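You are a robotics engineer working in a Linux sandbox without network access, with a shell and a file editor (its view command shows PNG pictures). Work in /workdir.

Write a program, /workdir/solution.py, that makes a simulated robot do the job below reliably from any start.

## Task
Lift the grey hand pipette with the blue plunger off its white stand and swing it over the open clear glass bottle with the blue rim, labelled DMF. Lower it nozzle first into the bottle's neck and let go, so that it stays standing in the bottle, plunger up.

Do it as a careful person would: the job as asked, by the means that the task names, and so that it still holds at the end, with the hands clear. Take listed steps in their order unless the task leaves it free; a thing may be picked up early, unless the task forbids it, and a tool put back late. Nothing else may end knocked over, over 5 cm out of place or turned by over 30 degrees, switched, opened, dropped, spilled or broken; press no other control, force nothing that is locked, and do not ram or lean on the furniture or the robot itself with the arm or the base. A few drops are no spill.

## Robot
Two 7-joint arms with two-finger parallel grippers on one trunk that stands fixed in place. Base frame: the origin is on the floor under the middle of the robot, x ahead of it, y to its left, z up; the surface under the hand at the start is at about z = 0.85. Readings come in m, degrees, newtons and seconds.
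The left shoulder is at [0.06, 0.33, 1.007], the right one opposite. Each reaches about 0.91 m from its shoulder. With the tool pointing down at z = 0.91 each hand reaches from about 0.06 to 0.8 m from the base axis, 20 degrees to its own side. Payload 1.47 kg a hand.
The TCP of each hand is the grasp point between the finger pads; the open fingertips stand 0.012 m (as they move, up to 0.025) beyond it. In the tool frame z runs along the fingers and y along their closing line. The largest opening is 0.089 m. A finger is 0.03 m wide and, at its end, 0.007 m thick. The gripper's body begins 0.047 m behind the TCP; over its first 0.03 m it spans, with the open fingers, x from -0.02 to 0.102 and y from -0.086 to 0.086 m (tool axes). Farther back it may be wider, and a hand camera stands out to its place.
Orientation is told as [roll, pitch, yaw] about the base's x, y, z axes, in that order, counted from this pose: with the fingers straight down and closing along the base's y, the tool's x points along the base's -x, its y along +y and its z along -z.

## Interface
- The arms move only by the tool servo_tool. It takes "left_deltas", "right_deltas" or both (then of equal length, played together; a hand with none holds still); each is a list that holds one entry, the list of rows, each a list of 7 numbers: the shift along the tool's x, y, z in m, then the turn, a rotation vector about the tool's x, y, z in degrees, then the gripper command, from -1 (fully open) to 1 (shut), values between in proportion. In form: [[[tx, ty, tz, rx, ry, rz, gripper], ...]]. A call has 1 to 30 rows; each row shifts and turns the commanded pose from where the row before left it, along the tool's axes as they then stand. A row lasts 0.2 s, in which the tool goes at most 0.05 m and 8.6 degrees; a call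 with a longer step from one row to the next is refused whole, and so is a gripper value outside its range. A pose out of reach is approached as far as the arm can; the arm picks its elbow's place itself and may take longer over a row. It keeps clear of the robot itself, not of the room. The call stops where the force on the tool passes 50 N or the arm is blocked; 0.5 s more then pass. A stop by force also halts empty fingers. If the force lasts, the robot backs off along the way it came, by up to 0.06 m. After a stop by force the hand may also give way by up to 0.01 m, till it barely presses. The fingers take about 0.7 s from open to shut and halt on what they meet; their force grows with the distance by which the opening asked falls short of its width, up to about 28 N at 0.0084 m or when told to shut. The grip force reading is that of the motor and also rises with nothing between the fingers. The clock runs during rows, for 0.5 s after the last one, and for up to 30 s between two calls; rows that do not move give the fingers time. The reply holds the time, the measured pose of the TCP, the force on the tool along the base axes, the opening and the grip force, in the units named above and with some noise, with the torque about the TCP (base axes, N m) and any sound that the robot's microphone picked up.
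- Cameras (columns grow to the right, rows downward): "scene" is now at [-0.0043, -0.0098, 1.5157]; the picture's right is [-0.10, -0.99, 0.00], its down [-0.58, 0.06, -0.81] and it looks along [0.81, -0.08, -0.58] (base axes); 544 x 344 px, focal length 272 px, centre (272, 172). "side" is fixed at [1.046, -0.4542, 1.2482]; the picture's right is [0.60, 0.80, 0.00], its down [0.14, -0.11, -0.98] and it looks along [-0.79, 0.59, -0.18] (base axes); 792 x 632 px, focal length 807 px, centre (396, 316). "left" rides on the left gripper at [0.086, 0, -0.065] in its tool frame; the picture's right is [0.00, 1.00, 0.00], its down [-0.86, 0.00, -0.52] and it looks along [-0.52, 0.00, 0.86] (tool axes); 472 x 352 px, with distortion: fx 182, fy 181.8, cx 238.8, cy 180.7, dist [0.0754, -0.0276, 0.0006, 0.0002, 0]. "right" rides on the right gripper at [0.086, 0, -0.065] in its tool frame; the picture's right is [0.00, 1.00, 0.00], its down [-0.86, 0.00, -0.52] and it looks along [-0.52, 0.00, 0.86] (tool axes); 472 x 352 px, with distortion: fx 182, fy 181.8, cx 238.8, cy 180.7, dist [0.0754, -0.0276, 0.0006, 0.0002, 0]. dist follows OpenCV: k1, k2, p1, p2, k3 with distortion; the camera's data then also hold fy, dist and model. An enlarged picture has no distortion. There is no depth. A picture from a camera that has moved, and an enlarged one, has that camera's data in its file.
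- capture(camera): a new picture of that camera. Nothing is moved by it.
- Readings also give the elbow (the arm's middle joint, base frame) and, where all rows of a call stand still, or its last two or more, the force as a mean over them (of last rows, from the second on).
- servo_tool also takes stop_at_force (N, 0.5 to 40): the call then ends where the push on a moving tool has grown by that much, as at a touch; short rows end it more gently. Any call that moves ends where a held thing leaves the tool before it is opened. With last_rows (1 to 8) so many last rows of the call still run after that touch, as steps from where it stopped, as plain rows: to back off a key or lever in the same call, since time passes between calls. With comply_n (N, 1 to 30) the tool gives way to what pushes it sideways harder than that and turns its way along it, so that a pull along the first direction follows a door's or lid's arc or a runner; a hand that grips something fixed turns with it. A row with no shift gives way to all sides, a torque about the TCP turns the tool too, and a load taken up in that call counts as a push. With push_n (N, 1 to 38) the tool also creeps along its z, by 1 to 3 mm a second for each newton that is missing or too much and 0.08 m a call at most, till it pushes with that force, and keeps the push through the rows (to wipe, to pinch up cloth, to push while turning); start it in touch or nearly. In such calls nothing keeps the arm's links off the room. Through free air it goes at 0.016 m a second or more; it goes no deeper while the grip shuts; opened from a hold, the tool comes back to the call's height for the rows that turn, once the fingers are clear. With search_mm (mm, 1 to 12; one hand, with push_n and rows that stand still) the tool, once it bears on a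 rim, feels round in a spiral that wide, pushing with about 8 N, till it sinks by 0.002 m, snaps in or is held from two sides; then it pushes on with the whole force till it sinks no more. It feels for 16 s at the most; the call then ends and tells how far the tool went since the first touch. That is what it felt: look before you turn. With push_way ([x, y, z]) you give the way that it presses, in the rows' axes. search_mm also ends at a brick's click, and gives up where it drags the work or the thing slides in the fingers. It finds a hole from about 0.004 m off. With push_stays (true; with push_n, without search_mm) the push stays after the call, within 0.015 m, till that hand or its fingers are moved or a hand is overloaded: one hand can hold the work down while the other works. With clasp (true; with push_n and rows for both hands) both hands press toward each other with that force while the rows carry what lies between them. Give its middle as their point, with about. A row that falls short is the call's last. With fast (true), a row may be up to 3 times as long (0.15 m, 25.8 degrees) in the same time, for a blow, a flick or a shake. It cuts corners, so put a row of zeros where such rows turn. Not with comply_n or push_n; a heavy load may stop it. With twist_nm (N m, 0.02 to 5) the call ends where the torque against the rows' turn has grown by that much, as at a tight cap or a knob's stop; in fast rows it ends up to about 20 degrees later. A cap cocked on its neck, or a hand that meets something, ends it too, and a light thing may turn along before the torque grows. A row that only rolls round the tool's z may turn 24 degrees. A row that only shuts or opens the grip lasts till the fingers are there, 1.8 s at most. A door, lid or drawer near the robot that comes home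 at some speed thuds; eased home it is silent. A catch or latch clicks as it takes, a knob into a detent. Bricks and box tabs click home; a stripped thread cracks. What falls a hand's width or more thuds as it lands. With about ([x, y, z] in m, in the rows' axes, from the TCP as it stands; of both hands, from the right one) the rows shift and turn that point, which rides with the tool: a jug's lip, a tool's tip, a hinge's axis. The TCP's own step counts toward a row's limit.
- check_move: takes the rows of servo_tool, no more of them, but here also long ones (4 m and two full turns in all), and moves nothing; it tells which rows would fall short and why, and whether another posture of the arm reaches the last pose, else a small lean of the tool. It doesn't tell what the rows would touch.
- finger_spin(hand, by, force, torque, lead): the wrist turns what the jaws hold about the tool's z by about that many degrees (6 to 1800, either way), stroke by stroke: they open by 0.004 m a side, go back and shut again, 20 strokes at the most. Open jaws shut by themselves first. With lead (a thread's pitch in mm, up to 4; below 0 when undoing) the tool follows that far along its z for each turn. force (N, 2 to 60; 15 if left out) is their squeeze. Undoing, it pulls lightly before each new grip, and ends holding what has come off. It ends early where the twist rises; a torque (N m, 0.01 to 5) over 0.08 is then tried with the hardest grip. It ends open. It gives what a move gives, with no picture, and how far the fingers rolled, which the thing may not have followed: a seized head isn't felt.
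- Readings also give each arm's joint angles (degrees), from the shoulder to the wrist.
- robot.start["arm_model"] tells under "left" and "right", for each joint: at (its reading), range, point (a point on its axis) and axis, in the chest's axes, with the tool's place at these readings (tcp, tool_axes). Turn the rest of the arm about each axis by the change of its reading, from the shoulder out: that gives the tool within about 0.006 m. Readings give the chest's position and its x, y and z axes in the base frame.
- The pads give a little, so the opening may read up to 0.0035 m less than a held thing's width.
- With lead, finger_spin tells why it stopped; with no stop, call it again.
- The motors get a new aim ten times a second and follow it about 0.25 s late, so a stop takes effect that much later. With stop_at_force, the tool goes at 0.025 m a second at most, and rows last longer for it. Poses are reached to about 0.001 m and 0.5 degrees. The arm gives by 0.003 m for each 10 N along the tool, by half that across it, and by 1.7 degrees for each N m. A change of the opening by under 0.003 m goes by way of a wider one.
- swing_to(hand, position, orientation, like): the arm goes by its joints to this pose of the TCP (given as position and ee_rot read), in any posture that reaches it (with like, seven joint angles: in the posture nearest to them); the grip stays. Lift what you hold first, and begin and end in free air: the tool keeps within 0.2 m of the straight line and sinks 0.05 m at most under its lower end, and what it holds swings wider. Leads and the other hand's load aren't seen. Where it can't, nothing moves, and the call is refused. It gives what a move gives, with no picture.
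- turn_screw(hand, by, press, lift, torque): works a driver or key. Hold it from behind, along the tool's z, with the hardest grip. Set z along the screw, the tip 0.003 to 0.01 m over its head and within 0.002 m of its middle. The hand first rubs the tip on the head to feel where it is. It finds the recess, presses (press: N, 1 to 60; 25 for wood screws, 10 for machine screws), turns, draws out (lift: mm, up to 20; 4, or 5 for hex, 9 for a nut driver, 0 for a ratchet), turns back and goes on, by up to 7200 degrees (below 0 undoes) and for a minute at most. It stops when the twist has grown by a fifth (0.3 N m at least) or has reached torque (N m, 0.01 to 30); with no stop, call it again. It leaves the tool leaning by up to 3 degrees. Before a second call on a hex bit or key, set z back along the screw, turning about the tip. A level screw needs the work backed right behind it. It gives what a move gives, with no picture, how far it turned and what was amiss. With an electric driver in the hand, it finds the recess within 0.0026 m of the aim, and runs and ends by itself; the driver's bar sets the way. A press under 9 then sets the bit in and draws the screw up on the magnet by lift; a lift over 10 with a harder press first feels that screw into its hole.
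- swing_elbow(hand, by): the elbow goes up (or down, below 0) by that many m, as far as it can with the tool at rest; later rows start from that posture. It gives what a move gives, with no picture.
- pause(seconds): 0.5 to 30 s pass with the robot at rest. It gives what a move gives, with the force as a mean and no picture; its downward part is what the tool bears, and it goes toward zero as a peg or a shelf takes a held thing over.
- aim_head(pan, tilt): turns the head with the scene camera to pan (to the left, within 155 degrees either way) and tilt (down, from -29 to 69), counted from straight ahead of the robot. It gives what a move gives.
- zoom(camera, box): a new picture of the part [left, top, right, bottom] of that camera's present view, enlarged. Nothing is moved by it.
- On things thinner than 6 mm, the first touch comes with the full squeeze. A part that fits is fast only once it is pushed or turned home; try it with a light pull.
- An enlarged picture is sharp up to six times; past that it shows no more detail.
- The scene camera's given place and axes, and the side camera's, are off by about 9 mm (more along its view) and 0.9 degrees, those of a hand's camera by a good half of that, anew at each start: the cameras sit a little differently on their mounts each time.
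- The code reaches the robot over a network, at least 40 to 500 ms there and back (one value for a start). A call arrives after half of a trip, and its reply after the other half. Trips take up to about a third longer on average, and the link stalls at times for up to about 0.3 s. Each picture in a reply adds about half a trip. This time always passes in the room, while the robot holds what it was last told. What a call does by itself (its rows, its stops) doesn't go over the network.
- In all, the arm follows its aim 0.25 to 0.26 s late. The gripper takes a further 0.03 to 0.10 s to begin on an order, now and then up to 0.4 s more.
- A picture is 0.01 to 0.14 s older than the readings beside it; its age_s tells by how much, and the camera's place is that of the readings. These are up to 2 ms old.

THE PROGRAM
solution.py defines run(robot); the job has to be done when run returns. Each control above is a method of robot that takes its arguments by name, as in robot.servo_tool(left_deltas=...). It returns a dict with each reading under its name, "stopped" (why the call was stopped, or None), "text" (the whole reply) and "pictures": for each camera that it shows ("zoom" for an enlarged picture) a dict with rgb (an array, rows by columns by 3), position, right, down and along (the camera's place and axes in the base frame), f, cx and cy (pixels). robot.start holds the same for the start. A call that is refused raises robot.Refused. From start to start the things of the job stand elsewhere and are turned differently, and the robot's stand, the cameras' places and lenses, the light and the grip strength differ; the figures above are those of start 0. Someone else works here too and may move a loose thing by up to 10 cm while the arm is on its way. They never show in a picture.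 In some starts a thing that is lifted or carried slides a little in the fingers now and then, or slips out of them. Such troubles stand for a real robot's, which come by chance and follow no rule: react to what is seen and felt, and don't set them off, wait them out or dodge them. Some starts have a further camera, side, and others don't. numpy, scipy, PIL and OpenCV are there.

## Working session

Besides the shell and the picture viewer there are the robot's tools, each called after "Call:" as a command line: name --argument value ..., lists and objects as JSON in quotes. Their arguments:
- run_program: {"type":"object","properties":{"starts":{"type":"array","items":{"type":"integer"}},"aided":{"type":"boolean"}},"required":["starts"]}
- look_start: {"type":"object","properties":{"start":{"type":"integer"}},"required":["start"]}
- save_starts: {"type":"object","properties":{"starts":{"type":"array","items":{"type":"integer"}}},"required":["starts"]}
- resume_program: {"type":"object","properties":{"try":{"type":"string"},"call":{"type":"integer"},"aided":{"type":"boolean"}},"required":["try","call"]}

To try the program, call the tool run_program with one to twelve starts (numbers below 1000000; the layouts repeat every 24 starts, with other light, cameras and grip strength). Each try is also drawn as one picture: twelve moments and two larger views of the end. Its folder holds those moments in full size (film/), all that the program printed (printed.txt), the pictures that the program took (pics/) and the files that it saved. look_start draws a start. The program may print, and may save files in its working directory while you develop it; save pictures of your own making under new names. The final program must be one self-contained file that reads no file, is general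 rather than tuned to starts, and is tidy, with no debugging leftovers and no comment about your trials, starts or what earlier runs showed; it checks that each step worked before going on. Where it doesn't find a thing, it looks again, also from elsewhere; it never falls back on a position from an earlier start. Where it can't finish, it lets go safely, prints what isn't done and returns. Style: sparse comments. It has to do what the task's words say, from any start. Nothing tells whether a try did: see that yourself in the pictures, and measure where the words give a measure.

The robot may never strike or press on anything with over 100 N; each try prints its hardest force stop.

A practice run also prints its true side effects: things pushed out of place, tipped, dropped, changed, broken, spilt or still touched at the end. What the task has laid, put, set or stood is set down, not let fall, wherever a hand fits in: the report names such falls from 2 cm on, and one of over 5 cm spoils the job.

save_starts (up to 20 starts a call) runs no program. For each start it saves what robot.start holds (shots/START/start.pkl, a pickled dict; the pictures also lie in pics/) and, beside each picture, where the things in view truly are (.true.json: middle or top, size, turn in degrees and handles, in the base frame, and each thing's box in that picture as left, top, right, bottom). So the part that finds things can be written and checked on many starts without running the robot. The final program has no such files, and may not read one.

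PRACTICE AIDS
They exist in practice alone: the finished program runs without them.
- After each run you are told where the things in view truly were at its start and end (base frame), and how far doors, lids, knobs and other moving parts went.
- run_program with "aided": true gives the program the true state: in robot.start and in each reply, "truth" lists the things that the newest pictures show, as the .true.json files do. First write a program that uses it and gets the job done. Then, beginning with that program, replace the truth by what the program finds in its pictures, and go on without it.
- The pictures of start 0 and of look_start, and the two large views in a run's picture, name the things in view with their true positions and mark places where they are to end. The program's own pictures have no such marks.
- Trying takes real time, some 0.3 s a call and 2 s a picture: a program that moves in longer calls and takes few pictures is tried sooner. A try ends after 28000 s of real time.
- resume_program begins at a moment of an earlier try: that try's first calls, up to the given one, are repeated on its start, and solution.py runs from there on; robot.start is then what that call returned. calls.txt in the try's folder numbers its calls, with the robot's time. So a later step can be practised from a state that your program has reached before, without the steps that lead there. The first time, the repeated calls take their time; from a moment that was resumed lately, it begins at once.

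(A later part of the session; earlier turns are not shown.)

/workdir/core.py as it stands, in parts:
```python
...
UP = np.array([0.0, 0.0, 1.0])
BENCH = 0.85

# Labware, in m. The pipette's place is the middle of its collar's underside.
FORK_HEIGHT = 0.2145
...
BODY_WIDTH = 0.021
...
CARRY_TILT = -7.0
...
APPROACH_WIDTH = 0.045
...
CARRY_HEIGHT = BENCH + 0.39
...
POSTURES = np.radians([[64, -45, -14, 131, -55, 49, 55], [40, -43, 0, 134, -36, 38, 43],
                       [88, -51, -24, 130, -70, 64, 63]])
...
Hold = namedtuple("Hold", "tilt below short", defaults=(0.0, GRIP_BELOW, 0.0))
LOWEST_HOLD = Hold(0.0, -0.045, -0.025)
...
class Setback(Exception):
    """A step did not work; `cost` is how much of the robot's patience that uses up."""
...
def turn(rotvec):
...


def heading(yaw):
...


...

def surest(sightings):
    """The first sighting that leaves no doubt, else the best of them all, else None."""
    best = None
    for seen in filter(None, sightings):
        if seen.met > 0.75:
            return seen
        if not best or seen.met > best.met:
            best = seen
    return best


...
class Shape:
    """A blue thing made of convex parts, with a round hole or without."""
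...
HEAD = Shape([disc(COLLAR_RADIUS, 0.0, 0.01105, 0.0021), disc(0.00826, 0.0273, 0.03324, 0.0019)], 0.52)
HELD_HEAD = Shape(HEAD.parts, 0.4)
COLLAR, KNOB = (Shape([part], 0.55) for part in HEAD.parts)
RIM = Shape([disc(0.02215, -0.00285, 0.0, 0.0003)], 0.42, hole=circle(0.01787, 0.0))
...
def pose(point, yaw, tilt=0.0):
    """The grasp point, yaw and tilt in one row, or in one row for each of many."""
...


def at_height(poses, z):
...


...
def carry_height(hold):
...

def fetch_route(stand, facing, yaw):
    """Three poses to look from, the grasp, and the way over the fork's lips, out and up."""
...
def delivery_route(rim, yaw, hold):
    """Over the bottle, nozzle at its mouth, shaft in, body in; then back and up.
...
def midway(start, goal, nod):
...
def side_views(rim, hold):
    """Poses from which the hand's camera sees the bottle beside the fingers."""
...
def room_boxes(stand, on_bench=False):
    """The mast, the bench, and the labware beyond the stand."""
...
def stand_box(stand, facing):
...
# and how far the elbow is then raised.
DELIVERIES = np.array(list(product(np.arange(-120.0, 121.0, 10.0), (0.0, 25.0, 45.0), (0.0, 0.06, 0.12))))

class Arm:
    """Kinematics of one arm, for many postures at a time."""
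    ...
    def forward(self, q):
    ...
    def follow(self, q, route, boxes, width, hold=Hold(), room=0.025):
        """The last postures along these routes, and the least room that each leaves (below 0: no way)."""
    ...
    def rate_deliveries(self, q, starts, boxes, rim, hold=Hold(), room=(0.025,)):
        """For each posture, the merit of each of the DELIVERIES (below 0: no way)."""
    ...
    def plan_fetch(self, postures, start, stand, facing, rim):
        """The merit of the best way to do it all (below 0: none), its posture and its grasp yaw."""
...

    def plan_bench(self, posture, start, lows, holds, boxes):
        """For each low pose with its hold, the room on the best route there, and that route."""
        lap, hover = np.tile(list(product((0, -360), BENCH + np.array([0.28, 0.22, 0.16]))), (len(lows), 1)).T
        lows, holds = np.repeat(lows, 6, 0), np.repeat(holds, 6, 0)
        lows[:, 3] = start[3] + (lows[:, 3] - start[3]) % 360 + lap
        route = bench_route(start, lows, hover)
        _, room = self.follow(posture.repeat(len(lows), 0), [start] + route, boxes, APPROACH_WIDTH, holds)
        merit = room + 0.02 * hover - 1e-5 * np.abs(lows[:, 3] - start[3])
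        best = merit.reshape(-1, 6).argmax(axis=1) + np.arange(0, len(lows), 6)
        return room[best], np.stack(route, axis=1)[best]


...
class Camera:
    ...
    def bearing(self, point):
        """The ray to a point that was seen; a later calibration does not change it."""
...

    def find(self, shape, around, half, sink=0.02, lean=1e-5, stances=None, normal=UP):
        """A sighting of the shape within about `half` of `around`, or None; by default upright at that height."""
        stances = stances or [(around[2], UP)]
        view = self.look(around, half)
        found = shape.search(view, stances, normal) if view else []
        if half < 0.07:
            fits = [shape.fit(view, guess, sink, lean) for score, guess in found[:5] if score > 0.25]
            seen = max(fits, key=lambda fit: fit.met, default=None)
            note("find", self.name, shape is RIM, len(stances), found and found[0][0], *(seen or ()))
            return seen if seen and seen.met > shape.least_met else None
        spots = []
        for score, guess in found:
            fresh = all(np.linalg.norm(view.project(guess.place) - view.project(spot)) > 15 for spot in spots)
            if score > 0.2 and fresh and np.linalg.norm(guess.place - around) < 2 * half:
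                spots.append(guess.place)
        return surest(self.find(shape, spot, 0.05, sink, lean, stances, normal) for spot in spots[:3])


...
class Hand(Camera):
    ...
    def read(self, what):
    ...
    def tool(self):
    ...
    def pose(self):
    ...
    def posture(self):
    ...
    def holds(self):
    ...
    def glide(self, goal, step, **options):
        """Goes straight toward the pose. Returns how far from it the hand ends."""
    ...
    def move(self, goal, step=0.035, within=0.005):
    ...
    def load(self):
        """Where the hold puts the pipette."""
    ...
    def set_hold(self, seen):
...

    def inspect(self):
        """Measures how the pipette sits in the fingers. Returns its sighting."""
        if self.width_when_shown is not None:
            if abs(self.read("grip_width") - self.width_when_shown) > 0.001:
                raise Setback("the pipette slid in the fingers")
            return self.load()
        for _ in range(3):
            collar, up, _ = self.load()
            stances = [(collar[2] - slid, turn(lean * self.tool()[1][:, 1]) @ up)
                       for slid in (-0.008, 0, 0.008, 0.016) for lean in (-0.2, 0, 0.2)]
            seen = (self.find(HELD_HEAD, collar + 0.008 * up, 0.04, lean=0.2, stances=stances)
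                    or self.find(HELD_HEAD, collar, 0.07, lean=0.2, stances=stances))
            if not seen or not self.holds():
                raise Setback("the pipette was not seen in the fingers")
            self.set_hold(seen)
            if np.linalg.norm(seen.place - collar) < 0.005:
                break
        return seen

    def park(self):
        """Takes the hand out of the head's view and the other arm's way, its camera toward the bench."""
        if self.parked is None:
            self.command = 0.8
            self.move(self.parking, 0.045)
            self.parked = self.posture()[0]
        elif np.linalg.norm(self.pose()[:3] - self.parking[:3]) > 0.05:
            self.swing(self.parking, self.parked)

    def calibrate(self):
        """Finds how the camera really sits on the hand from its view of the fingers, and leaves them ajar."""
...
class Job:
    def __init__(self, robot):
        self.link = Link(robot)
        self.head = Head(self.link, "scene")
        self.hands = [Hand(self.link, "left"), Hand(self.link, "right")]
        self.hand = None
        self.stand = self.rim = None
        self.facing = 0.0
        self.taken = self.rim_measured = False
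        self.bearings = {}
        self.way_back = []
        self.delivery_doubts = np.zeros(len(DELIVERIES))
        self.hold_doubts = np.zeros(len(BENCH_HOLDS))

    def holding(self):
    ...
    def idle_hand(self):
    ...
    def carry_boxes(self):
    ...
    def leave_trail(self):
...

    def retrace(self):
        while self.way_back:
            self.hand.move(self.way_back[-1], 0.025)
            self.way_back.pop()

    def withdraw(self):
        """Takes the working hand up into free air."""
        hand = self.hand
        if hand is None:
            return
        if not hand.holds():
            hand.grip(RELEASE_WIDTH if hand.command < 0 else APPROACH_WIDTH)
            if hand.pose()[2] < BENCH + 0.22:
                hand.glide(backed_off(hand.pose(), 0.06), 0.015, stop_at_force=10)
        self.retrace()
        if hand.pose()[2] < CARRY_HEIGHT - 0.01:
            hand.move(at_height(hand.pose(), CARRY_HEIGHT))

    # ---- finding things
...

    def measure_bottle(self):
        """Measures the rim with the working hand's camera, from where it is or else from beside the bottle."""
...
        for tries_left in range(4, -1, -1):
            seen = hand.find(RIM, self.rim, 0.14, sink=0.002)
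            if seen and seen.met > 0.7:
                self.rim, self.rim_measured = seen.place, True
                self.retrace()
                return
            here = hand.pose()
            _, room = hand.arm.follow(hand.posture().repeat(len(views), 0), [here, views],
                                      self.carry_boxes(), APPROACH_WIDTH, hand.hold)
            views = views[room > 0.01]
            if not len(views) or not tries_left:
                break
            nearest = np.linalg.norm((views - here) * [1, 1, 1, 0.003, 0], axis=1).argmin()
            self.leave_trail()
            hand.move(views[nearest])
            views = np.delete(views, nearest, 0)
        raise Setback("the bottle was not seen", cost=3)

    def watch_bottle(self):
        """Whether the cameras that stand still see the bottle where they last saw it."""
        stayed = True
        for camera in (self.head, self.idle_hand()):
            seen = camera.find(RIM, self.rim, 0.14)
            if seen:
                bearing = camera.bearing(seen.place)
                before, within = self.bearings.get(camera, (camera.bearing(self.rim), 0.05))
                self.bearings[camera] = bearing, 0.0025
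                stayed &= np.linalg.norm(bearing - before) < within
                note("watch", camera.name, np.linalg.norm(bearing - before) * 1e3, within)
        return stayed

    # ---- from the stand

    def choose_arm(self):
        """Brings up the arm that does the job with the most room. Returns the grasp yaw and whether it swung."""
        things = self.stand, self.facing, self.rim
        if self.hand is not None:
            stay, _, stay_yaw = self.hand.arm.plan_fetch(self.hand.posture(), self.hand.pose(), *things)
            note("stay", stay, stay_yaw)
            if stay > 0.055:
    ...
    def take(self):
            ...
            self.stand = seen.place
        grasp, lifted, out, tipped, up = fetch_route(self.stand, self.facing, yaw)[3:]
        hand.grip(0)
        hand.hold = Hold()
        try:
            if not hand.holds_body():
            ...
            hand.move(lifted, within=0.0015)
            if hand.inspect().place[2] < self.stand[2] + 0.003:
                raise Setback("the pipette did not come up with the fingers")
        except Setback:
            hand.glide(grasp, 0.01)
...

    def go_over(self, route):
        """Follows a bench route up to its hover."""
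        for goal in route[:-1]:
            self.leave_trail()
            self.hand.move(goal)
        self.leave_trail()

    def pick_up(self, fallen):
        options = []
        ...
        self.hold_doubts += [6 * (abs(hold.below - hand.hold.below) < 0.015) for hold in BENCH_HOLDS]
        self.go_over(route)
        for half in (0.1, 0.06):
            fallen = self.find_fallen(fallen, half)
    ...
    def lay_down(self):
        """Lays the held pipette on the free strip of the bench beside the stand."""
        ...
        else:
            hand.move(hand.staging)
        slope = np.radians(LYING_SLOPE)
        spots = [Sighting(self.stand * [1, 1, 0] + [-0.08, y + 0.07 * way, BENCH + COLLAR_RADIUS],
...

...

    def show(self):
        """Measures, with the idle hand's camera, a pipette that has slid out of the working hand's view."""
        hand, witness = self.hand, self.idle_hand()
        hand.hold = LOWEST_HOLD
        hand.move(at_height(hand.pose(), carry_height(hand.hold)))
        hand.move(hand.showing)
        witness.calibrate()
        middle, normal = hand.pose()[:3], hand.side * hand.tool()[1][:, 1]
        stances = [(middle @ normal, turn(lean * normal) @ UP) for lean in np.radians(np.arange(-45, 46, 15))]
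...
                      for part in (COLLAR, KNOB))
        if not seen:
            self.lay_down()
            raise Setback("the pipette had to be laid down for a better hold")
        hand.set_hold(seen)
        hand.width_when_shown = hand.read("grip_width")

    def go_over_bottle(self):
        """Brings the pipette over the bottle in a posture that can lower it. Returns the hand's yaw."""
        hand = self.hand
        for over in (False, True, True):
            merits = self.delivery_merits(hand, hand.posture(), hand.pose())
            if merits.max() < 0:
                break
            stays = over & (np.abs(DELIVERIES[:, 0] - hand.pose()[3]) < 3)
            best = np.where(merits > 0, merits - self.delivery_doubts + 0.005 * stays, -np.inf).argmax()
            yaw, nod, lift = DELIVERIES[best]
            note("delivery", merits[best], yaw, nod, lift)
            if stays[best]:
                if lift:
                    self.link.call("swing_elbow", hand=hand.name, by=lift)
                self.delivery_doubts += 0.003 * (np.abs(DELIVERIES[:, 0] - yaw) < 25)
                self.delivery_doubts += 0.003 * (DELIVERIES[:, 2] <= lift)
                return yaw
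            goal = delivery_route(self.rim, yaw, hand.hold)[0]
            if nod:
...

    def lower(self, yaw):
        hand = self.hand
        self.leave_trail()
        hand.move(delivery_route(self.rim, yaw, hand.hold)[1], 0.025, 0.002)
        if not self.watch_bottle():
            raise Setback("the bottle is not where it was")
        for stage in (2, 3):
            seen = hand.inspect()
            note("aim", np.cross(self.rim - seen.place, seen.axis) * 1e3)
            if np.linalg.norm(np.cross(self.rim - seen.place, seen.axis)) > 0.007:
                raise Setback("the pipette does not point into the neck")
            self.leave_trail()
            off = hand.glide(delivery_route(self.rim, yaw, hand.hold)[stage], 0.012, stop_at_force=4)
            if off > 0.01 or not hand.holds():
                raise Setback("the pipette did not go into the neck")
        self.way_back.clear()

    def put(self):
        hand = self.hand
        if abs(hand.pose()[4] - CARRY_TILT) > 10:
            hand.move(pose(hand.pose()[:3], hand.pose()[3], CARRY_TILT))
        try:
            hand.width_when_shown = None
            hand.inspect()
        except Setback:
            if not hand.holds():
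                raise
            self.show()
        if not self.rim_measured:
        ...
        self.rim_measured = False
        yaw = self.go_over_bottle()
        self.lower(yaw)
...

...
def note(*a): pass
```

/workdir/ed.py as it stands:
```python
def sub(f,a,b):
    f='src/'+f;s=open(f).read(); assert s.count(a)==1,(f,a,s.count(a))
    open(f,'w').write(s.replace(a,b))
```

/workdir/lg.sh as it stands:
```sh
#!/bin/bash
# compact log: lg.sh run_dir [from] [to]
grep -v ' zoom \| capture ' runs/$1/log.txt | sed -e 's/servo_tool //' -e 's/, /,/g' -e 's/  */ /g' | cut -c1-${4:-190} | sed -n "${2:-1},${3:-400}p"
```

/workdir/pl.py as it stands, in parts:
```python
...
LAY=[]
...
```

View /workdir/pics/m.png

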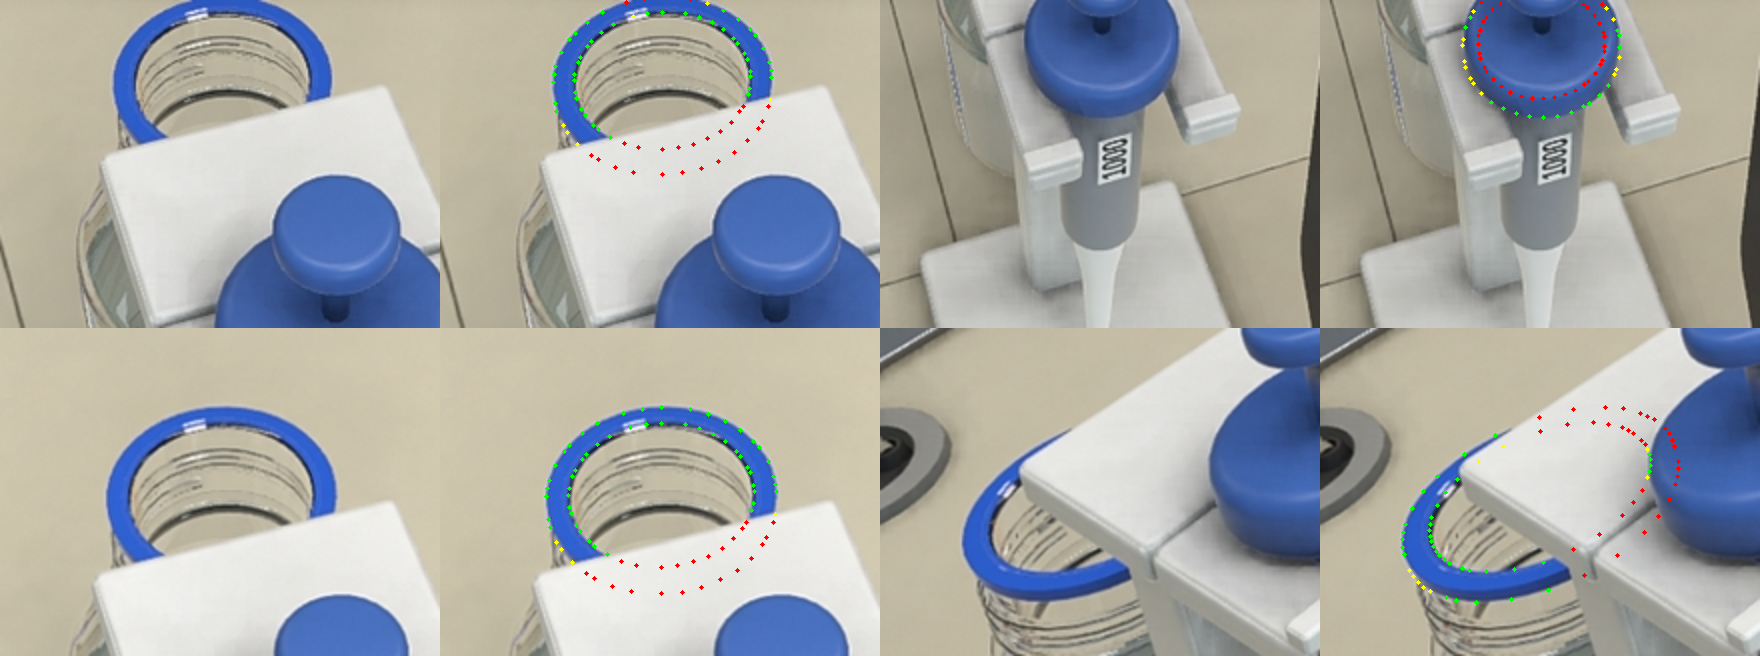

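```bash
cd /workdir && python - <<'E'
from ed import sub
sub('a_head.py','''def surest(sightings):
    """The first sighting that leaves no doubt, else the best of them all, else None."""''','''def surest(sightings, enough=0.75):
    """The first sighting that is good enough, else the best of them all, else None."""''')
sub('a_head.py','if seen.met > 0.75:','if seen.met > enough:')
sub('a_head.py','''BENCH = 0.85
''','''BENCH = 0.85
FIXED = 1e-5  # the give of a quantity that a fit has to leave alone
''')
sub('d_robot.py','sink=0.02, lean=1e-5,','sink=0.02, lean=FIXED,')
s=open('src/e_job.py').read()
a=s.index('    def measure_bottle(self):');b=s.index('    def watch_bottle(self):')
s=s[:a]+'''    def rim_sightings(self):
        """What the working hand's camera sees of the rim from where it is, and then from beside the bottle."""
        hand, views = self.hand, side_views(self.rim, self.hand.hold)
        yield hand.find(RIM, self.rim, 0.14, sink=FIXED)
        for _ in range(4):
            here = hand.pose()
            _, room = hand.arm.follow(hand.posture().repeat(len(views), 0), [here, views],
                                      self.carry_boxes(), APPROACH_WIDTH, hand.hold)
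            if room.max() < 0.01:
                return
            nearest = (np.linalg.norm((views - here) * [1, 1, 1, 0.003, 0], axis=1) + 9 * (room < 0.01)).argmin()
            self.leave_trail()
            hand.move(views[nearest])
            views = np.delete(views, nearest, 0)
            yield hand.find(RIM, self.rim, 0.14, sink=FIXED)

    def measure_bottle(self):
        seen = surest(self.rim_sightings(), enough=0.6)
        self.retrace()
        if not seen:
            raise Setback("the bottle was not seen", cost=3)
        self.rim, self.rim_measured = seen.place, True

'''+s[b:]
open('src/e_job.py','w').write(s)
E
cat > src/y_moved.py <<'E'

# ---- dev: act as if the bottle had been elsewhere till the pipette was taken
_put = Job.put
_st = {}


def _mput(self):
    if not _st:
        _st["done"] = True
        rng = np.random.default_rng(int(abs(self.link.robot.start["left_position"][0]) * 1e4))
        for _ in range(50):
            old = self.rim + rng.uniform(0.04, 0.1) * heading(rng.uniform(0, 360))
            if np.linalg.norm((old - self.stand)[:2]) > 0.14 and old[0] < 0.82:
                break
        note("FAKE rim", old, "true", self.rim)
        for camera in self.bearings:
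            self.bearings[camera] = self.bearings[camera][0] + camera.bearing(old) - camera.bearing(self.rim), 0.0025
        self.rim = old
    _put(self)


Job.put = _mput
E
./build.sh src/y_moved.py; python - <<'E'
import sys; sys.path.insert(0,'/workdir')
from core import *
from pl import st
a=Arm(st,'left')
for q in ([5,-12,-36,67,-157,-94,-43],[68,-70,-20,103,-42,102,-169]):
    t,R,P,A=a.forward(np.radians([q]));print(t.round(3),P[0,[1,3,4,6]].round(3).tolist())
print(np.degrees(a.limits).round())
E
```

```text
[[0.338 0.429 1.328]] [[0.06, 0.33, 1.007], [0.043, 0.362, 1.303], [0.24, 0.513, 1.551], [0.245, 0.458, 1.441]]
[[0.335 0.431 1.324]] [[0.06, 0.33, 1.007], [-0.02, 0.576, 1.154], [0.134, 0.515, 1.463], [0.243, 0.463, 1.438]]
[[-175.  175.]
 [-116.  118.]
 [-175.  175.]
 [  -3.  170.]
 [-175.  175.]
 [ -95.  178.]
 [-175.  175.]]
```

Call:
run_program --starts '[2020,2,17,7]' --aided true

```text
start 2020: the program ran to its end; ended at 102 s after 74 calls; force stops 0; side effects: none; picture: runs/029_start2020/film.png
truly, at the start (base frame, m): hand pipette middle [0.55, -0.12, 0.985], turned -90.0 degrees; glass bottle middle [0.659, -0.132, 0.921], turned -2.0 degrees; pipette plunger middle [0.55, -0.12, 1.096], slid to -0.0 (shut 0.0, open 0.014); pipette stand middle [0.55, -0.12, 0.959], turned -90.0 degrees
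truly, at the end (base frame, m): hand pipette middle [0.66, -0.136, 0.946], turned 39.0 degrees; glass bottle middle [0.659, -0.132, 0.921], turned -2.0 degrees; pipette plunger middle [0.664, -0.141, 1.057], slid to -0.0 (shut 0.0, open 0.014); pipette stand middle [0.55, -0.121, 0.959], turned -89.0 degrees; tube cap middle [0.7, -0.416, 0.964], turned 175.0 degrees; tube cap middle [0.7, -0.458, 0.964], turned 175.0 degrees; sample tube middle [0.7, -0.416, 0.91], turned 175.0 degrees; tube cap middle [0.7, -0.5, 0.964], turned 175.0 degrees; sample pot cap middle [0.669, 0.054, 0.901], turned -90.0 degrees; sample tube middle [0.7, -0.458, 0.91], turned 175.0 degrees; sample pot middle [0.669, 0.054, 0.877], turned -90.0 degrees
truly, parts that move: pipette plunger slides from 0 (shut) to 14 (open) mm: -0 at the start, -0 to -0 on the way, -0 at the end; tip drawer slides from 0 (shut) to 380 (open) mm: 0 at the start, 0 to 0 on the way, 0 at the end
Setback: the bottle is not where it was.
Done: the pipette stands in the bottle.

start 2: the program ran to its end; ended at 89 s after 64 calls; force stops 0; side effects: none; picture: runs/029_start2/film.png
truly, at the start (base frame, m): hand pipette middle [0.5, -0.17, 0.985], turned -90.0 degrees; glass bottle middle [0.846, 0.124, 0.921], turned -38.0 degrees; pipette plunger middle [0.5, -0.17, 1.096], slid to -0.0 (shut 0.0, open 0.014); pipette stand middle [0.5, -0.17, 0.959], turned -90.0 degrees; glass vial middle [0.67, 0.153, 0.943], turned -75.0 degrees; glass vial middle [0.67, 0.17, 0.943], turned -62.0 degrees; glass vial middle [0.67, 0.137, 0.943], turned -88.0 degrees; glass vial middle [0.67, 0.186, 0.943], turned -99.0 degrees; glass vial middle [0.67, 0.121, 0.943], turned -101.0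 degrees; glass vial middle [0.67, 0.202, 0.943], turned -86.0 degrees; glass vial middle [0.67, 0.105, 0.943], turned -64.0 degrees; glass vial middle [0.67, 0.218, 0.943], turned -73.0 degrees; glass vial middle [0.67, 0.089, 0.943], turned -77.0 degrees; used pipette tip middle [0.567, 0.093, 0.853], turned -160.0 degrees; glass vial middle [0.691, 0.153, 0.943], turned -72.0 degrees; glass vial middle [0.691, 0.17, 0.943], turned -109.0 degrees
truly, at the end (base frame, m): hand pipette middle [0.845, 0.122, 0.946], turned -74.0 degrees; glass bottle middle [0.846, 0.124, 0.921], turned -38.0 degrees; pipette plunger middle [0.833, 0.121, 1.056], slid to -0.0 (shut 0.0, open 0.014); shaker dial middle [0.949, 0.123, 0.976], turned to 0.0 degrees (shut 0.0, open 140.0); glass vial middle [0.732, 0.137, 0.943], turned -79.0 degrees; glass vial middle [0.732, 0.153, 0.943], turned -66.0 degrees; glass vial middle [0.711, 0.137, 0.943], turned -82.0 degrees; glass vial middle [0.732, 0.17, 0.943], turned -103.0 degrees; glass vial middle [0.711, 0.153, 0.943], turned -69.0 degrees; glass vial middle [0.691, 0.137, 0.943], turned -85.0 degrees; glass vial middle [0.732, 0.186, 0.943], turned -90.0 degrees; glass vial middle [0.711, 0.17, 0.943], turned -106.0 degrees; glass vial middle [0.691, 0.153, 0.943], turned -72.0 degrees; glass vial middle [0.67, 0.089, 0.943], turned -77.0 degrees; glass vial middle [0.67, 0.105, 0.943], turned -64.0 degrees; glass vial middle [0.711, 0.186, 0.943], turned -93.0 degrees
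truly, parts that move: pipette plunger slides from 0 (shut) to 14 (open) mm: -0 at the start, -0 to -0 on the way, -0 at the end; tip drawer slides from 0 (shut) to 380 (open) mm: 0 at the start, 0 to 0 on the way, 0 at the end; shaker dial turns from 0 (shut) to 140 (open) degrees: 0 at the start, 0 to 0 on the way, 0 at the end
Setback: the bottle is not where it was.
Done: the pipette stands in the bottle.

start 17: the program ran to its end; ended at 490 s after 245 calls; force stops 0; side effects: none; picture: runs/029_start17/film.png
truly, at the start (base frame, m): hand pipette middle [0.5, -0.12, 0.985], turned -90.0 degrees; glass bottle middle [0.677, -0.138, 0.921], turned 161.0 degrees; pipette plunger middle [0.5, -0.12, 1.096], slid to -0.0 (shut 0.0, open 0.014); pipette stand middle [0.5, -0.12, 0.959], turned -90.0 degrees
truly, at the end (base frame, m): hand pipette middle [0.677, -0.142, 0.946], turned -119.0 degrees; glass bottle middle [0.677, -0.138, 0.921], turned 161.0 degrees; pipette plunger middle [0.68, -0.149, 1.056], slid to -0.0 (shut 0.0, open 0.014); pipette stand middle [0.5, -0.12, 0.959], turned -90.0 degrees; sample pot cap middle [0.619, 0.054, 0.901], turned -90.0 degrees; sample pot middle [0.619, 0.054, 0.877], turned -90.0 degrees; bottle cap middle [0.825, -0.012, 0.862], turned -90.0 degrees; vial rack middle [0.701, 0.215, 0.93], turned -90.0 degrees; tube cap middle [0.65, -0.416, 0.964], turned 175.0 degrees; used pipette tip middle [0.567, 0.143, 0.853], turned -160.0 degrees
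truly, parts that move: pipette plunger slides from 0 (shut) to 14 (open) mm: -0 at the start, -0 to -0 on the way, -0 at the end; tip drawer slides from 0 (shut) to 380 (open) mm: 0 at the start, 0 to 0 on the way, 0 at the end; shaker dial turns from 0 (shut) to 140 (open) degrees: 0 at the start, 0 to 0 on the way, 0 at the end
Setback: the pipette was not seen standing in the bottle.
Setback: the fallen pipette is out of reach.
Setback: the pipette had to be laid down for a better hold.
Setback: the pipette slipped out of the fingers.
Setback: the pipette slipped out of the fingers.
Done: the pipette stands in the bottle.

start 7: the program ran to its end; ended at 114 s after 99 calls; force stops 0; side effects: none; picture: runs/029_start7/film.png
truly, at the start (base frame, m): hand pipette middle [0.55, -0.17, 0.985], turned -90.0 degrees; glass bottle middle [0.605, 0.191, 0.921], turned -2.0 degrees; pipette plunger middle [0.55, -0.17, 1.096], slid to -0.0 (shut 0.0, open 0.014); pipette stand middle [0.55, -0.17, 0.959], turned -90.0 degrees
truly, at the end (base frame, m): hand pipette middle [0.599, 0.191, 0.944], turned -63.0 degrees; glass bottle middle [0.605, 0.191, 0.921], turned -2.0 degrees; pipette plunger middle [0.626, 0.188, 1.051], slid to -0.0 (shut 0.0, open 0.014); glass vial middle [0.72, 0.153, 0.943], turned -75.0 degrees; glass vial middle [0.72, 0.17, 0.943], turned -62.0 degrees; glass vial middle [0.72, 0.137, 0.943], turned -88.0 degrees; glass vial middle [0.72, 0.186, 0.943], turned -99.0 degrees; glass vial middle [0.72, 0.121, 0.943], turned -101.0 degrees; glass vial middle [0.72, 0.202, 0.943], turned -86.0 degrees; glass vial middle [0.72, 0.218, 0.943], turned -73.0 degrees; glass vial middle [0.72, 0.234, 0.943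], turned -110.0 degrees; glass vial middle [0.741, 0.153, 0.943], turned -72.0 degrees; glass vial middle [0.741, 0.17, 0.943], turned -109.0 degrees; glass vial middle [0.741, 0.137, 0.943], turned -85.0 degrees; glass vial middle [0.741, 0.186, 0.943], turned -96.0 degrees; glass vial middle [0.741, 0.202, 0.943], turned -83.0 degrees
truly, parts that move: pipette plunger slides from 0 (shut) to 14 (open) mm: -0 at the start, -0 to -0 on the way, -0 at the end; tip drawer slides from 0 (shut) to 380 (open) mm: 0 at the start, 0 to 0 on the way, 0 at the end; shaker dial turns from 0 (shut) to 140 (open) degrees: 0 at the start, 0 to 0 on the way, 0 at the end
Setback: the pipette was not seen in the fingers.
Setback: the bottle is not where it was.
Done: the pipette stands in the bottle.
```

```bash
cd /workdir && ./lg.sh 029_start17 1 4000 150 | sed -e 's/q\[[^]]*\] //' | grep -v 'find right False\|# hold' | sed -n '1,48p' ; echo; ./lg.sh 029_start7 1 4000 150 | sed -e 's/q\[[^]]*\] //' | sed -n '/FAKE/,$p' | head -30; for d in runs/028*; do echo -n "${d#*start}: "; sed -n '/# delivery/,$p' $d/log.txt | grep 'watch' | awk '{printf "%s %s; ",$3,$4}'; echo; done
```

```text
1 t=3.2 l [0.3376,0.4296,1.3226] [0.1,-40.0,-17.9] F[-0.3,0.3,-0.2] w0.0087 0.0 
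2 t=6.5 r [0.3368,-0.43,1.3252] [0.0,-39.8,17.9] F[-0.4,-0.2,-0.5] w0.0095 0.0 
3 t=8.2 aim_head {'pan': 0,'tilt': 38}
 # find scene True 1 0.909 [ 0.6729 -0.1224 0.9969] [-0. -0. 1.] 1.0
 # find scene False 1 0.968 [ 0.4973 -0.1063 1.065 ] [-0. -0. 1.] 0.963
 # plans [(0.0415,88,0.0),(0.0594,88,-18.0)]
 # find scene True 1 0.91 [ 0.6729 -0.1224 0.9969] [-0. -0. 1.] 1.0
 # watch scene 4.54 0.05
 # find left True 1 0.644 [ 0.6834 -0.1416 0.983 ] [-0. -0. 1.] 0.863
 # watch left 3.87 0.05
13 t=23.2 swing_to r [0.4259,-0.101,1.2528] [-0.2,60.1,-165.1] F[0.5,-0.2,0.0] w0.0095 0.0 
14 t=26.2 r [0.3732,-0.0657,1.2101] [0.0,69.9,161.8] F[-0.5,-0.2,-0.6] w0.0095 0.0 
15 t=28.1 r [0.3732,-0.0657,1.2103] [-0.1,69.9,161.8] F[-0.7,1.0,-1.1] w0.0884 0.0 
17 t=30.6 r [0.3732,-0.0657,1.2103] [-0.1,69.9,161.8] F[0.5,-0.1,-0.2] w0.0447 0.0 
 # calibrate 1.0 [-7.0246 8.8663 0.1592]
 # facing 0.0 0.781
 # find right True 1 0.886 [ 0.6783 -0.1387 0.992 ] [-0. 0. 1.] 0.988
 # stay 0.059 -18.0
24 t=37.7 r [0.3912,-0.0863,1.0721] [-0.6,82.1,161.4] F[-0.9,-0.2,0.4] w0.0447 0.0 
26 t=40.4 r [0.4331,-0.0965,1.0369] [-7.6,89.9,154.7] F[0.0,0.7,0.2] w0.0447 0.0 
27 t=42.0 r [0.4343,-0.0984,1.0331] [100.6,89.5,-97.6] F[-0.8,-0.1,-0.6] w0.0447 0.0 
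29 t=45.2 r [0.4967,-0.1198,1.0326] [-14.8,89.9,147.0] F[0.2,-0.3,-0.3] w0.0447 0.0 
30 t=46.8 r [0.4957,-0.1179,1.0342] [-25.8,89.9,136.4] F[-0.7,0.2,0.1] w0.0447 0.0 
32 t=49.3 r [0.4957,-0.118,1.0341] [1.2,89.9,163.4] F[-0.9,0.0,-0.4] w0.0202 28.0 
33 t=50.9 r [0.4956,-0.1177,1.0392] [-131.5,89.7,30.4] F[-0.9,-0.8,-1.0] w0.0202 28.0 
35 t=54.0 r [0.4407,-0.1195,1.0383] [-136.3,89.8,25.6] F[0.0,-0.5,-1.4] w0.0202 27.9 
36 t=55.7 r [0.4388,-0.1184,1.0589] [177.9,83.4,-20.1] F[0.3,-0.1,-1.4] w0.0202 28.2 
37 t=58.3 r [0.4388,-0.1192,1.2406] [-179.5,82.6,-17.1] F[0.4,0.1,-1.6] w0.0095 26.1 
 # FAKE rim [ 0.6351 -0.0683 0.992 ] true [ 0.6783 -0.1387 0.992 ]
 # delivery 0.037 -50.0 0.0 0.0
41 t=64.8 r [0.6376,-0.0718,1.2542] [-179.4,83.2,-49.9] F[0.5,0.0,-0.6] w0.0095 25.5 
 # delivery 0.04 -50.0 0.0 0.0
43 t=68.1 r [0.6375,-0.0719,1.1672] [177.4,83.3,-52.4] F[-0.1,-0.3,-0.9] w0.0095 25.8 
 # aim [-0.0159 -2.0826 0.2238]
47 t=75.5 r [0.655,-0.0896,1.087] [-9.8,89.2,120.3] F[0.4,0.0,-0.5] w0.0095 25.5 
 # aim [-1.0023 1.0905 -0.002 ]
49 t=80.5 r [0.6572,-0.0947,1.0211] [-0.3,80.9,129.5] F[0.4,0.0,0.1] w0.0095 24.8 
50 t=81.8 r [0.6572,-0.0948,1.021] [-0.3,81.0,129.5] F[0.8,0.6,-1.5] w0.0136 0.0 
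51 t=83.6 r [0.6573,-0.0947,1.0211] [-0.4,81.0,129.4] F[0.9,1.0,1.2] w0.0516 0.0 
52 t=86.8 r [0.5955,-0.0199,1.0371] [-0.3,81.0,129.5] F[0.2,0.0,0.1] w0.0516 0.1 heard=thud
54 t=90.1 r [0.5954,-0.0204,1.2412] [0.5,81.0,130.8] F[-0.1,0.0,0.6] w0.0516 0.0 
 # SETBACK the pipette was not seen standing in the bottle
55 t=91.4 r [0.5954,-0.0205,1.2412] [0.4,81.0,130.7] F[0.3,0.0,-0.7] w0.0516 0.1 
56 t=96.6 swing_to r [0.3372,-0.4314,1.3237] [0.3,-40.1,17.7] F[0.0,1.5,0.5] w0.0516 0.1 
57 t=98.0 aim_head {'pan': 0,'tilt': 38}
 # find scene True 1 0.909 [ 0.6732 -0.1224 0.9967] [-0. -0. 1.] 1.0
 # find scene False 1 0.262 [0.5798 0.0022 1.0603] [ 0.5711 -0.2056 0.7947] 0.463
 # find scene False 1 0.23

 # FAKE rim [0.593 0.2617 0.992 ] true [0.6064 0.1907 0.992 ]
 # find left False 12 0.917 [ 0.4907 -0.1693 1.2713] [-0.1322 0.0078 0.9912] 0.988
 # hold 0.4 0.031 -0.0 aside -0.167 -0.208
 # delivery 0.05 10.0 0.0 0.0
38 t=45.3 l [0.5669,0.2564,1.241] [-176.7,83.1,13.0] F[0.3,-0.1,-0.8] w0.0096 25.7 
 # find left False 12 0.44 [0.5442 0.2543 1.255 ] [-0.4059 -0.147 0.902 ] 0.338
 # find left False 12 0.619 [0.544 0.2538 1.2549] [-0.4012 -0.1367 0.9057] 0.362
 # SETBACK the pipette was not seen in the fingers
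 # find left False 12 0.44 [0.5444 0.254 1.2549] [-0.4079 -0.1397 0.9023] 0.35
 # find left False 12 0.621 [0.5375 0.2509 1.2509] [-0.1041 -0.0123 0.9945] 0.375
 # SETBACK the pipette was not seen in the fingers
45 t=49.4 l [0.5678,0.2565,1.316] [179.3,83.1,9.0] F[0.0,0.5,-1.5] w0.0096 24.5 
46 t=53.2 l [0.4268,-0.1863,1.3291] [-179.6,82.9,-34.7] F[0.2,-0.3,-1.8] w0.0096 25.6 
47 t=54.8 r [0.3372,-0.4307,1.3241] [0.1,-39.9,18.0] F[0.4,-0.5,0.1] w0.0884 0.0 
49 t=56.4 r [0.3372,-0.4307,1.3241] [0.1,-39.9,18.0] F[-0.3,0.3,0.7] w0.0448 0.0 
 # calibrate 0.762 [-2.196 3.6398 1.5909]
 # find right False 7 0.726 [ 0.4017 -0.1694 1.3416] [-0.0909 0.0853 0.9922] 0.5
 # find right False 7 0.725 [ 0.4018 -0.1693 1.3417] [-0.0908 0.0853 0.9922] 0.5
 # find right False 7 0.741 [ 0.3997 -0.1731 1.3407] [-0.1085 0.07 0.9916] 0.95
 # hold 0.313 0.015 -0.033 aside 4.578 0.243
56 t=61.2 l [0.502,-0.0599,1.2555] [-178.1,83.1,32.0] F[0.3,0.0,-1.2] w0.0096 25.3 
 # find left True 1 0.835 [0.6075 0.1921 0.992 ] [-0. -0. 1.] 0.9
59 t=64.9 l [0.4278,-0.1854,1.3289] [178.1,82.6,-37.1] F[-0.3,0.7,-0.2] w0.0096 25.4 
 # delivery 0.049 0.0 0.0 0.0
60 t=68.9 l [0.613,0.1917,1.2555] [-178.7,82.9,1.6] F[-0.3,-0.5,-0.6] w0.0096 25.3 
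 # delivery 0.05 0.0 0.0 0.0
61 t=71.0 l [0.6103,0.1919,1.169] [-178.8,83.0,0.9] F[0.2,0.3,-0.7] w0.0096 25.7 
62 t=72.2 l [0.6116,0.1918,1.167] [177.1,83.0,-2.7] F[0.6,-0.4,-0.6] w0.0096 25.6 
 # find scene True 1 0.622 [0.607 0.18 0.9855] [-0. 0. 1.] 0.912
 # watch scene 86.351 0.003
2016: right 0.174; 
2017: right 0.139; 
2018: scene 0.207; right 0.094; 
2019: right 0.189; 
2020: 
2021: 
2022: 
2023: scene 0.397; right 0.179; 
2024: right 0.022; 
2025: scene 0.028; right 0.113; 
2026: right 0.1; 
2027: right 0.395; 
```

```bash
cd /workdir && python - <<'E'
from ed import sub
sub('b_vis.py','''HELD_HEAD = Shape(HEAD.parts, 0.4)
''','')
s=open('src/d_robot.py').read()
a=s.index('    def inspect(self):'); b=s.index('    def park(self):')
s=s[:a]+'''    def inspect(self):
        """Measures how the pipette sits in the fingers. Returns its sighting, or None where that is in doubt."""
        if self.width_when_shown is not None:
            return self.load() if abs(self.read("grip_width") - self.width_when_shown) < 0.001 else None
        for _ in range(3):
            collar, up, _ = self.load()
            stances = [(collar[2] - slid, turn(lean * self.tool()[1][:, 1]) @ up)
                       for slid in (-0.008, 0, 0.008, 0.016) for lean in (-0.2, 0, 0.2)]
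            seen = (self.find(HEAD, collar + 0.008 * up, 0.04, lean=0.2, stances=stances)
                    or self.find(HEAD, collar, 0.07, lean=0.2, stances=stances))
            if not seen or not self.holds():
                return None
            self.set_hold(seen)
            if np.linalg.norm(seen.place - collar) < 0.005:
                return seen
        return None

'''+s[b:]
open('src/d_robot.py','w').write(s)
sub('c_plan.py','''DELIVERIES = np.array(list(product(np.arange(-120.0, 121.0, 10.0), (0.0, 25.0, 45.0), (0.0, 0.06, 0.12))))''',
'''NODS = np.array([0.0, 25.0, 45.0])
DELIVERIES = np.array(list(product(np.arange(-120.0, 121.0, 10.0), NODS, (0.0, 0.06, 0.12))))''')
sub('c_plan.py','''    def plan_bench(''','''    def plan_carry(self, posture, start, goal, boxes, hold):
        """The poses that lead through free air to the goal, with a nod where that gives more room."""
        middles = midway(np.tile(start, (len(NODS), 1)), goal, NODS)
        _, room = self.follow(posture.repeat(len(NODS), 0), [start, middles, goal], boxes, BODY_WIDTH, hold)
        best = (room - 4e-4 * NODS).argmax()
        return [middles[best], goal] if best else [goal]

    def plan_bench(''')
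sub('e_job.py','''            if hand.inspect().place[2] < self.stand[2] + 0.003:
''','''            seen = hand.inspect()
            if not seen or seen.place[2] < self.stand[2] + 0.003:
''')
s=open('src/e_job.py').read()
a=s.index('    def watch_bottle(self):');b=s.index('    # ---- from the stand')
s=s[:a]+'''    def watch_bottle(self):
        """For each camera that stands still and sees the bottle, whether that is where it last was."""
        verdicts = []
        for camera in (self.head, self.idle_hand()):
            seen = camera.find(RIM, self.rim, 0.14)
            if seen:
                bearing = camera.bearing(seen.place)
                before, within = self.bearings.get(camera, (camera.bearing(self.rim), 0.05))
                self.bearings[camera] = bearing, 0.0025
                verdicts.append(np.linalg.norm(bearing - before) < within)
                note("watch", camera.name, np.linalg.norm(bearing - before) * 1e3, within)
        return verdicts

'''+s[b:]
a=s.index('    def show(self):');b=s.index('    def go_over_bottle(self):')
s=s[:a]+'''    def show(self):
        """Measures with the idle hand's camera how the pipette sits in the working hand."""
        hand, witness = self.hand, self.idle_hand()
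        hand.hold = LOWEST_HOLD
        self.withdraw()
        self.go_along(hand.arm.plan_carry(hand.posture(), hand.pose(), hand.showing, self.carry_boxes(), hand.hold))
        witness.calibrate()
        middle, normal = hand.pose()[:3], hand.side * hand.tool()[1][:, 1]
        stances = [(middle @ normal, turn(lean * normal) @ UP) for lean in np.radians(np.arange(-45, 46, 15))]
        seen = surest(witness.find(part, middle, 0.09, lean=0.2, stances=stances, normal=normal)
                      for part in (COLLAR, KNOB))
        if not seen:
            self.way_back.clear()
            self.lay_down()
            raise Setback("the pipette had to be laid down for a better hold")
        hand.set_hold(seen)
        hand.width_when_shown = hand.read("grip_width")

    def check_hold(self):
        seen = self.hand.inspect()
        if seen:
            return seen
        if self.holding():
            self.show()
        raise Setback("the pipette slid in the fingers")

    def check_bottle(self):
        """Whether the bottle was seen in its place."""
        verdicts = self.watch_bottle()
        if not all(verdicts):
            self.rim_measured = False
            raise Setback("the bottle is not where it was")
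        return bool(verdicts)

'''+s[b:]
a=s.index('    def lower(self, yaw):');b=s.index('        yaw = self.go_over_bottle()')
s=s[:a]+'''    def lower(self, yaw):
        hand = self.hand
        in_place = self.check_bottle()
        self.leave_trail()
        hand.move(delivery_route(self.rim, yaw, hand.hold)[1], 0.025, 0.002)
        if not (self.check_bottle() or in_place or self.looked_again):
            self.rim_measured, self.looked_again = False, True
            raise Setback("the bottle is out of sight", cost=0)
        for stage in (2, 3):
            seen = self.check_hold()
            note("aim", np.cross(self.rim - seen.place, seen.axis) * 1e3)
            if np.linalg.norm(np.cross(self.rim - seen.place, seen.axis)) > 0.007:
                raise Setback("the pipette does not point into the neck")
            self.leave_trail()
            off = hand.glide(delivery_route(self.rim, yaw, hand.hold)[stage], 0.012, stop_at_force=4)
            if off > 0.01 or not hand.holds():
                self.rim_measured, hand.width_when_shown = False, None
                raise Setback("the pipette did not go into the neck")
        self.way_back.clear()

    def put(self):
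        hand = self.hand
        if abs(hand.pose()[4] - CARRY_TILT) > 10:
            hand.move(pose(hand.pose()[:3], hand.pose()[3], CARRY_TILT))
        self.check_hold()
        if not self.rim_measured:
            self.measure_bottle()
'''+s[b:]
open('src/e_job.py','w').write(s)
sub('e_job.py','''            hand.move(goal)
            hand.inspect()
''','''            hand.move(goal)
            self.check_hold()
''')
sub('e_job.py','self.taken = self.rim_measured = False','self.taken = self.rim_measured = self.looked_again = False')
sub('e_job.py','''    def retrace(self):''','''    def go_along(self, route):
        for goal in route:
            self.leave_trail()
            self.hand.move(goal)

    def retrace(self):''')
sub('e_job.py','''    def go_over(self, route):
        """Follows a bench route up to its hover."""
        for goal in route[:-1]:
            self.leave_trail()
            self.hand.move(goal)
        self.leave_trail()

''','')
sub('e_job.py','''        self.go_over(route)
        for half''','''        self.go_along(route[:-1])
        self.leave_trail()
        for half''')
sub('e_job.py','''        self.go_over(route)
        hand.glide(route[-1]''','''        self.go_along(route[:-1])
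        self.leave_trail()
        hand.glide(route[-1]''')
sub('e_job.py','''            self.leave_trail()
            hand.move(views[nearest])
''','''            self.go_along([views[nearest]])
''')
sub('e_job.py','''        self.leave_trail()
        hand.move(delivery_route(self.rim, yaw, hand.hold)[1], 0.025, 0.002)''','''        self.leave_trail()
        hand.move(delivery_route(self.rim, yaw, hand.hold)[1], 0.025, 0.002)''')
sub('e_job.py','''        if hand.pose()[2] < CARRY_HEIGHT - 0.01:
            hand.move(at_height(hand.pose(), CARRY_HEIGHT))
''','''        height = carry_height(hand.hold) if hand.holds() else CARRY_HEIGHT
        if hand.pose()[2] < height - 0.01:
            hand.move(at_height(hand.pose(), height))
''')
sub('e_job.py','''            hand.move(hand.staging)
        slope''','''            for goal in hand.arm.plan_carry(hand.posture(), hand.pose(), hand.staging, self.carry_boxes(), hand.hold):
                hand.move(goal)
        slope''')
E
./build.sh src/y_moved.py
cat > /tmp/sh2.py <<'E'
import sys; sys.path.insert(0,'/workdir')
from core import *
from pl import LAY,st
A=[Arm(st,h) for h in('left','right')]
H=LOWEST_HOLD
for n in (4,13,17):
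  for b,p in product((0,1),POSTURES):
    S,B=LAY[n];S=np.r_[S,1.0645];B=np.r_[B,.992];a=A[b];s=(1,-1)[b]
    s0=pose([.43,.1*s,1.25],-15.*s,30.)
    m,_,y=a.plan_fetch(p[None],s0,S,0.,B)
    if m<0: continue
    r=fetch_route(S,0.,y);q,_=a.follow(p[None],[s0]+r,[],.045)
    bx=room_boxes(S)+[stand_box(S,0.)]
    M=a.rate_deliveries(q,r[-1][None],bx,B)[0];yaw,nod,lift=DELIVERIES[M.argmax()]
    over=delivery_route(B,yaw,Hold())[0];q2,_=a.follow(q,[r[-1],midway(r[-1],over,nod),over],[],.02)
    o=f'{n} {"LR"[b]} {int(np.degrees(p[0]))} m {m*1e3:.0f} {yaw},{nod},{lift}'
    sh=pose([.43,-.19*s,1.33],-35*s,-7)
    for qq,st_ in((q,r[-1]),(q2,over)):
      for H2 in (Hold(0,.014,-.035),Hold(0,-.04,-.022)):
        top=at_height(st_,carry_height(H));q3,r0=a.follow(qq,[st_,top],bx,.02,H)
        route=a.plan_carry(q3,top,sh,bx,H)
        q4,room=a.follow(q3,[top]+route+route[-2::-1]+[top],bx,.02,H)
        M=a.rate_deliveries(q4,top[None],bx,B,H2)[0]
        o+=' | %d %5.0f %5.0f'%(len(route),room[0]*1e3,M.max()*1e3)
    print(o)
E
python /tmp/sh2.py; grep -h 'find.*False 12' runs/028_start2017/log.txt runs/028_start2027/log.txt runs/029_start17/log.txt | awk '{printf "%s ",$NF}'
```

```text
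4 L 64 m 40 -100.0,45.0,0.0 | 1    25 -1000 | 1    25 -1000 | 1 -1000 -1000 | 1 -1000 -1000
4 L 40 m 34 -90.0,45.0,0.0 | 1    25 -1000 | 1    25 -1000 | 1    25 -1000 | 1    25 -1000
4 L 88 m 40 -100.0,45.0,0.0 | 1    25 -1000 | 1    25 -1000 | 1 -1000 -1000 | 1 -1000 -1000
4 R 64 m 36 80.0,45.0,0.06 | 1    25    12 | 1    25    20 | 1    25 -1000 | 1    25    32
4 R 40 m 36 80.0,45.0,0.06 | 1    25     7 | 1    25    20 | 1    16    24 | 1    16    34
4 R 88 m 22 80.0,45.0,0.12 | 1    25 -1000 | 1    25    20 | 1 -1000 -1000 | 1 -1000 -1000
13 L 64 m 44 -70.0,25.0,0.06 | 1    25    19 | 1    25    24 | 1 -1000 -1000 | 1 -1000 -1000
13 L 40 m 44 -80.0,25.0,0.12 | 1    25    20 | 1    25    31 | 1 -1000 -1000 | 1 -1000 -1000
13 L 88 m 41 -80.0,45.0,0.0 | 1    25    19 | 1    25    24 | 1   -12 -1000 | 1   -12 -1000
13 R 64 m 35 80.0,45.0,0.12 | 1    25    14 | 1    25    29 | 1    25    25 | 1    25    37
13 R 40 m 37 80.0,45.0,0.06 | 1    25    14 | 1    25    29 | 1     6    30 | 1     6    38
13 R 88 m 30 80.0,45.0,0.12 | 1    25     6 | 1    25    29 | 1 -1000 -1000 | 1 -1000 -1000
17 L 64 m 42 -60.0,45.0,0.0 | 1    25    31 | 1    25    39 | 1    25    43 | 1    25    50
17 L 40 m 39 -70.0,45.0,0.06 | 1    25    29 | 1    25    38 | 1    25    42 | 1    25    48
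17 L 88 m 42 -60.0,45.0,0.0 | 1    25    34 | 1    25    39 | 1   -16 -1000 | 1   -16 -1000
17 R 64 m 59 -60.0,0.0,0.0 | 1    25    45 | 1    25    49 | 1    25    46 | 1    25    50
17 R 40 m 55 -50.0,0.0,0.0 | 1    25    41 | 1    25    40 | 1    25    45 | 1    25    50
17 R 88 m 59 -60.0,0.0,0.0 | 1    25    45 | 1    25    49 | 1    25    46 | 1    25    50
0.95 0.9 0.925 0.9 0.85 0.838 0.988 0.95 0.95 0.95 0.912 0.938 0.988 0.412 0.475 0.6 0.688 0.637 0.65 0.9 0.9 0.925 0.925 0.838 
```

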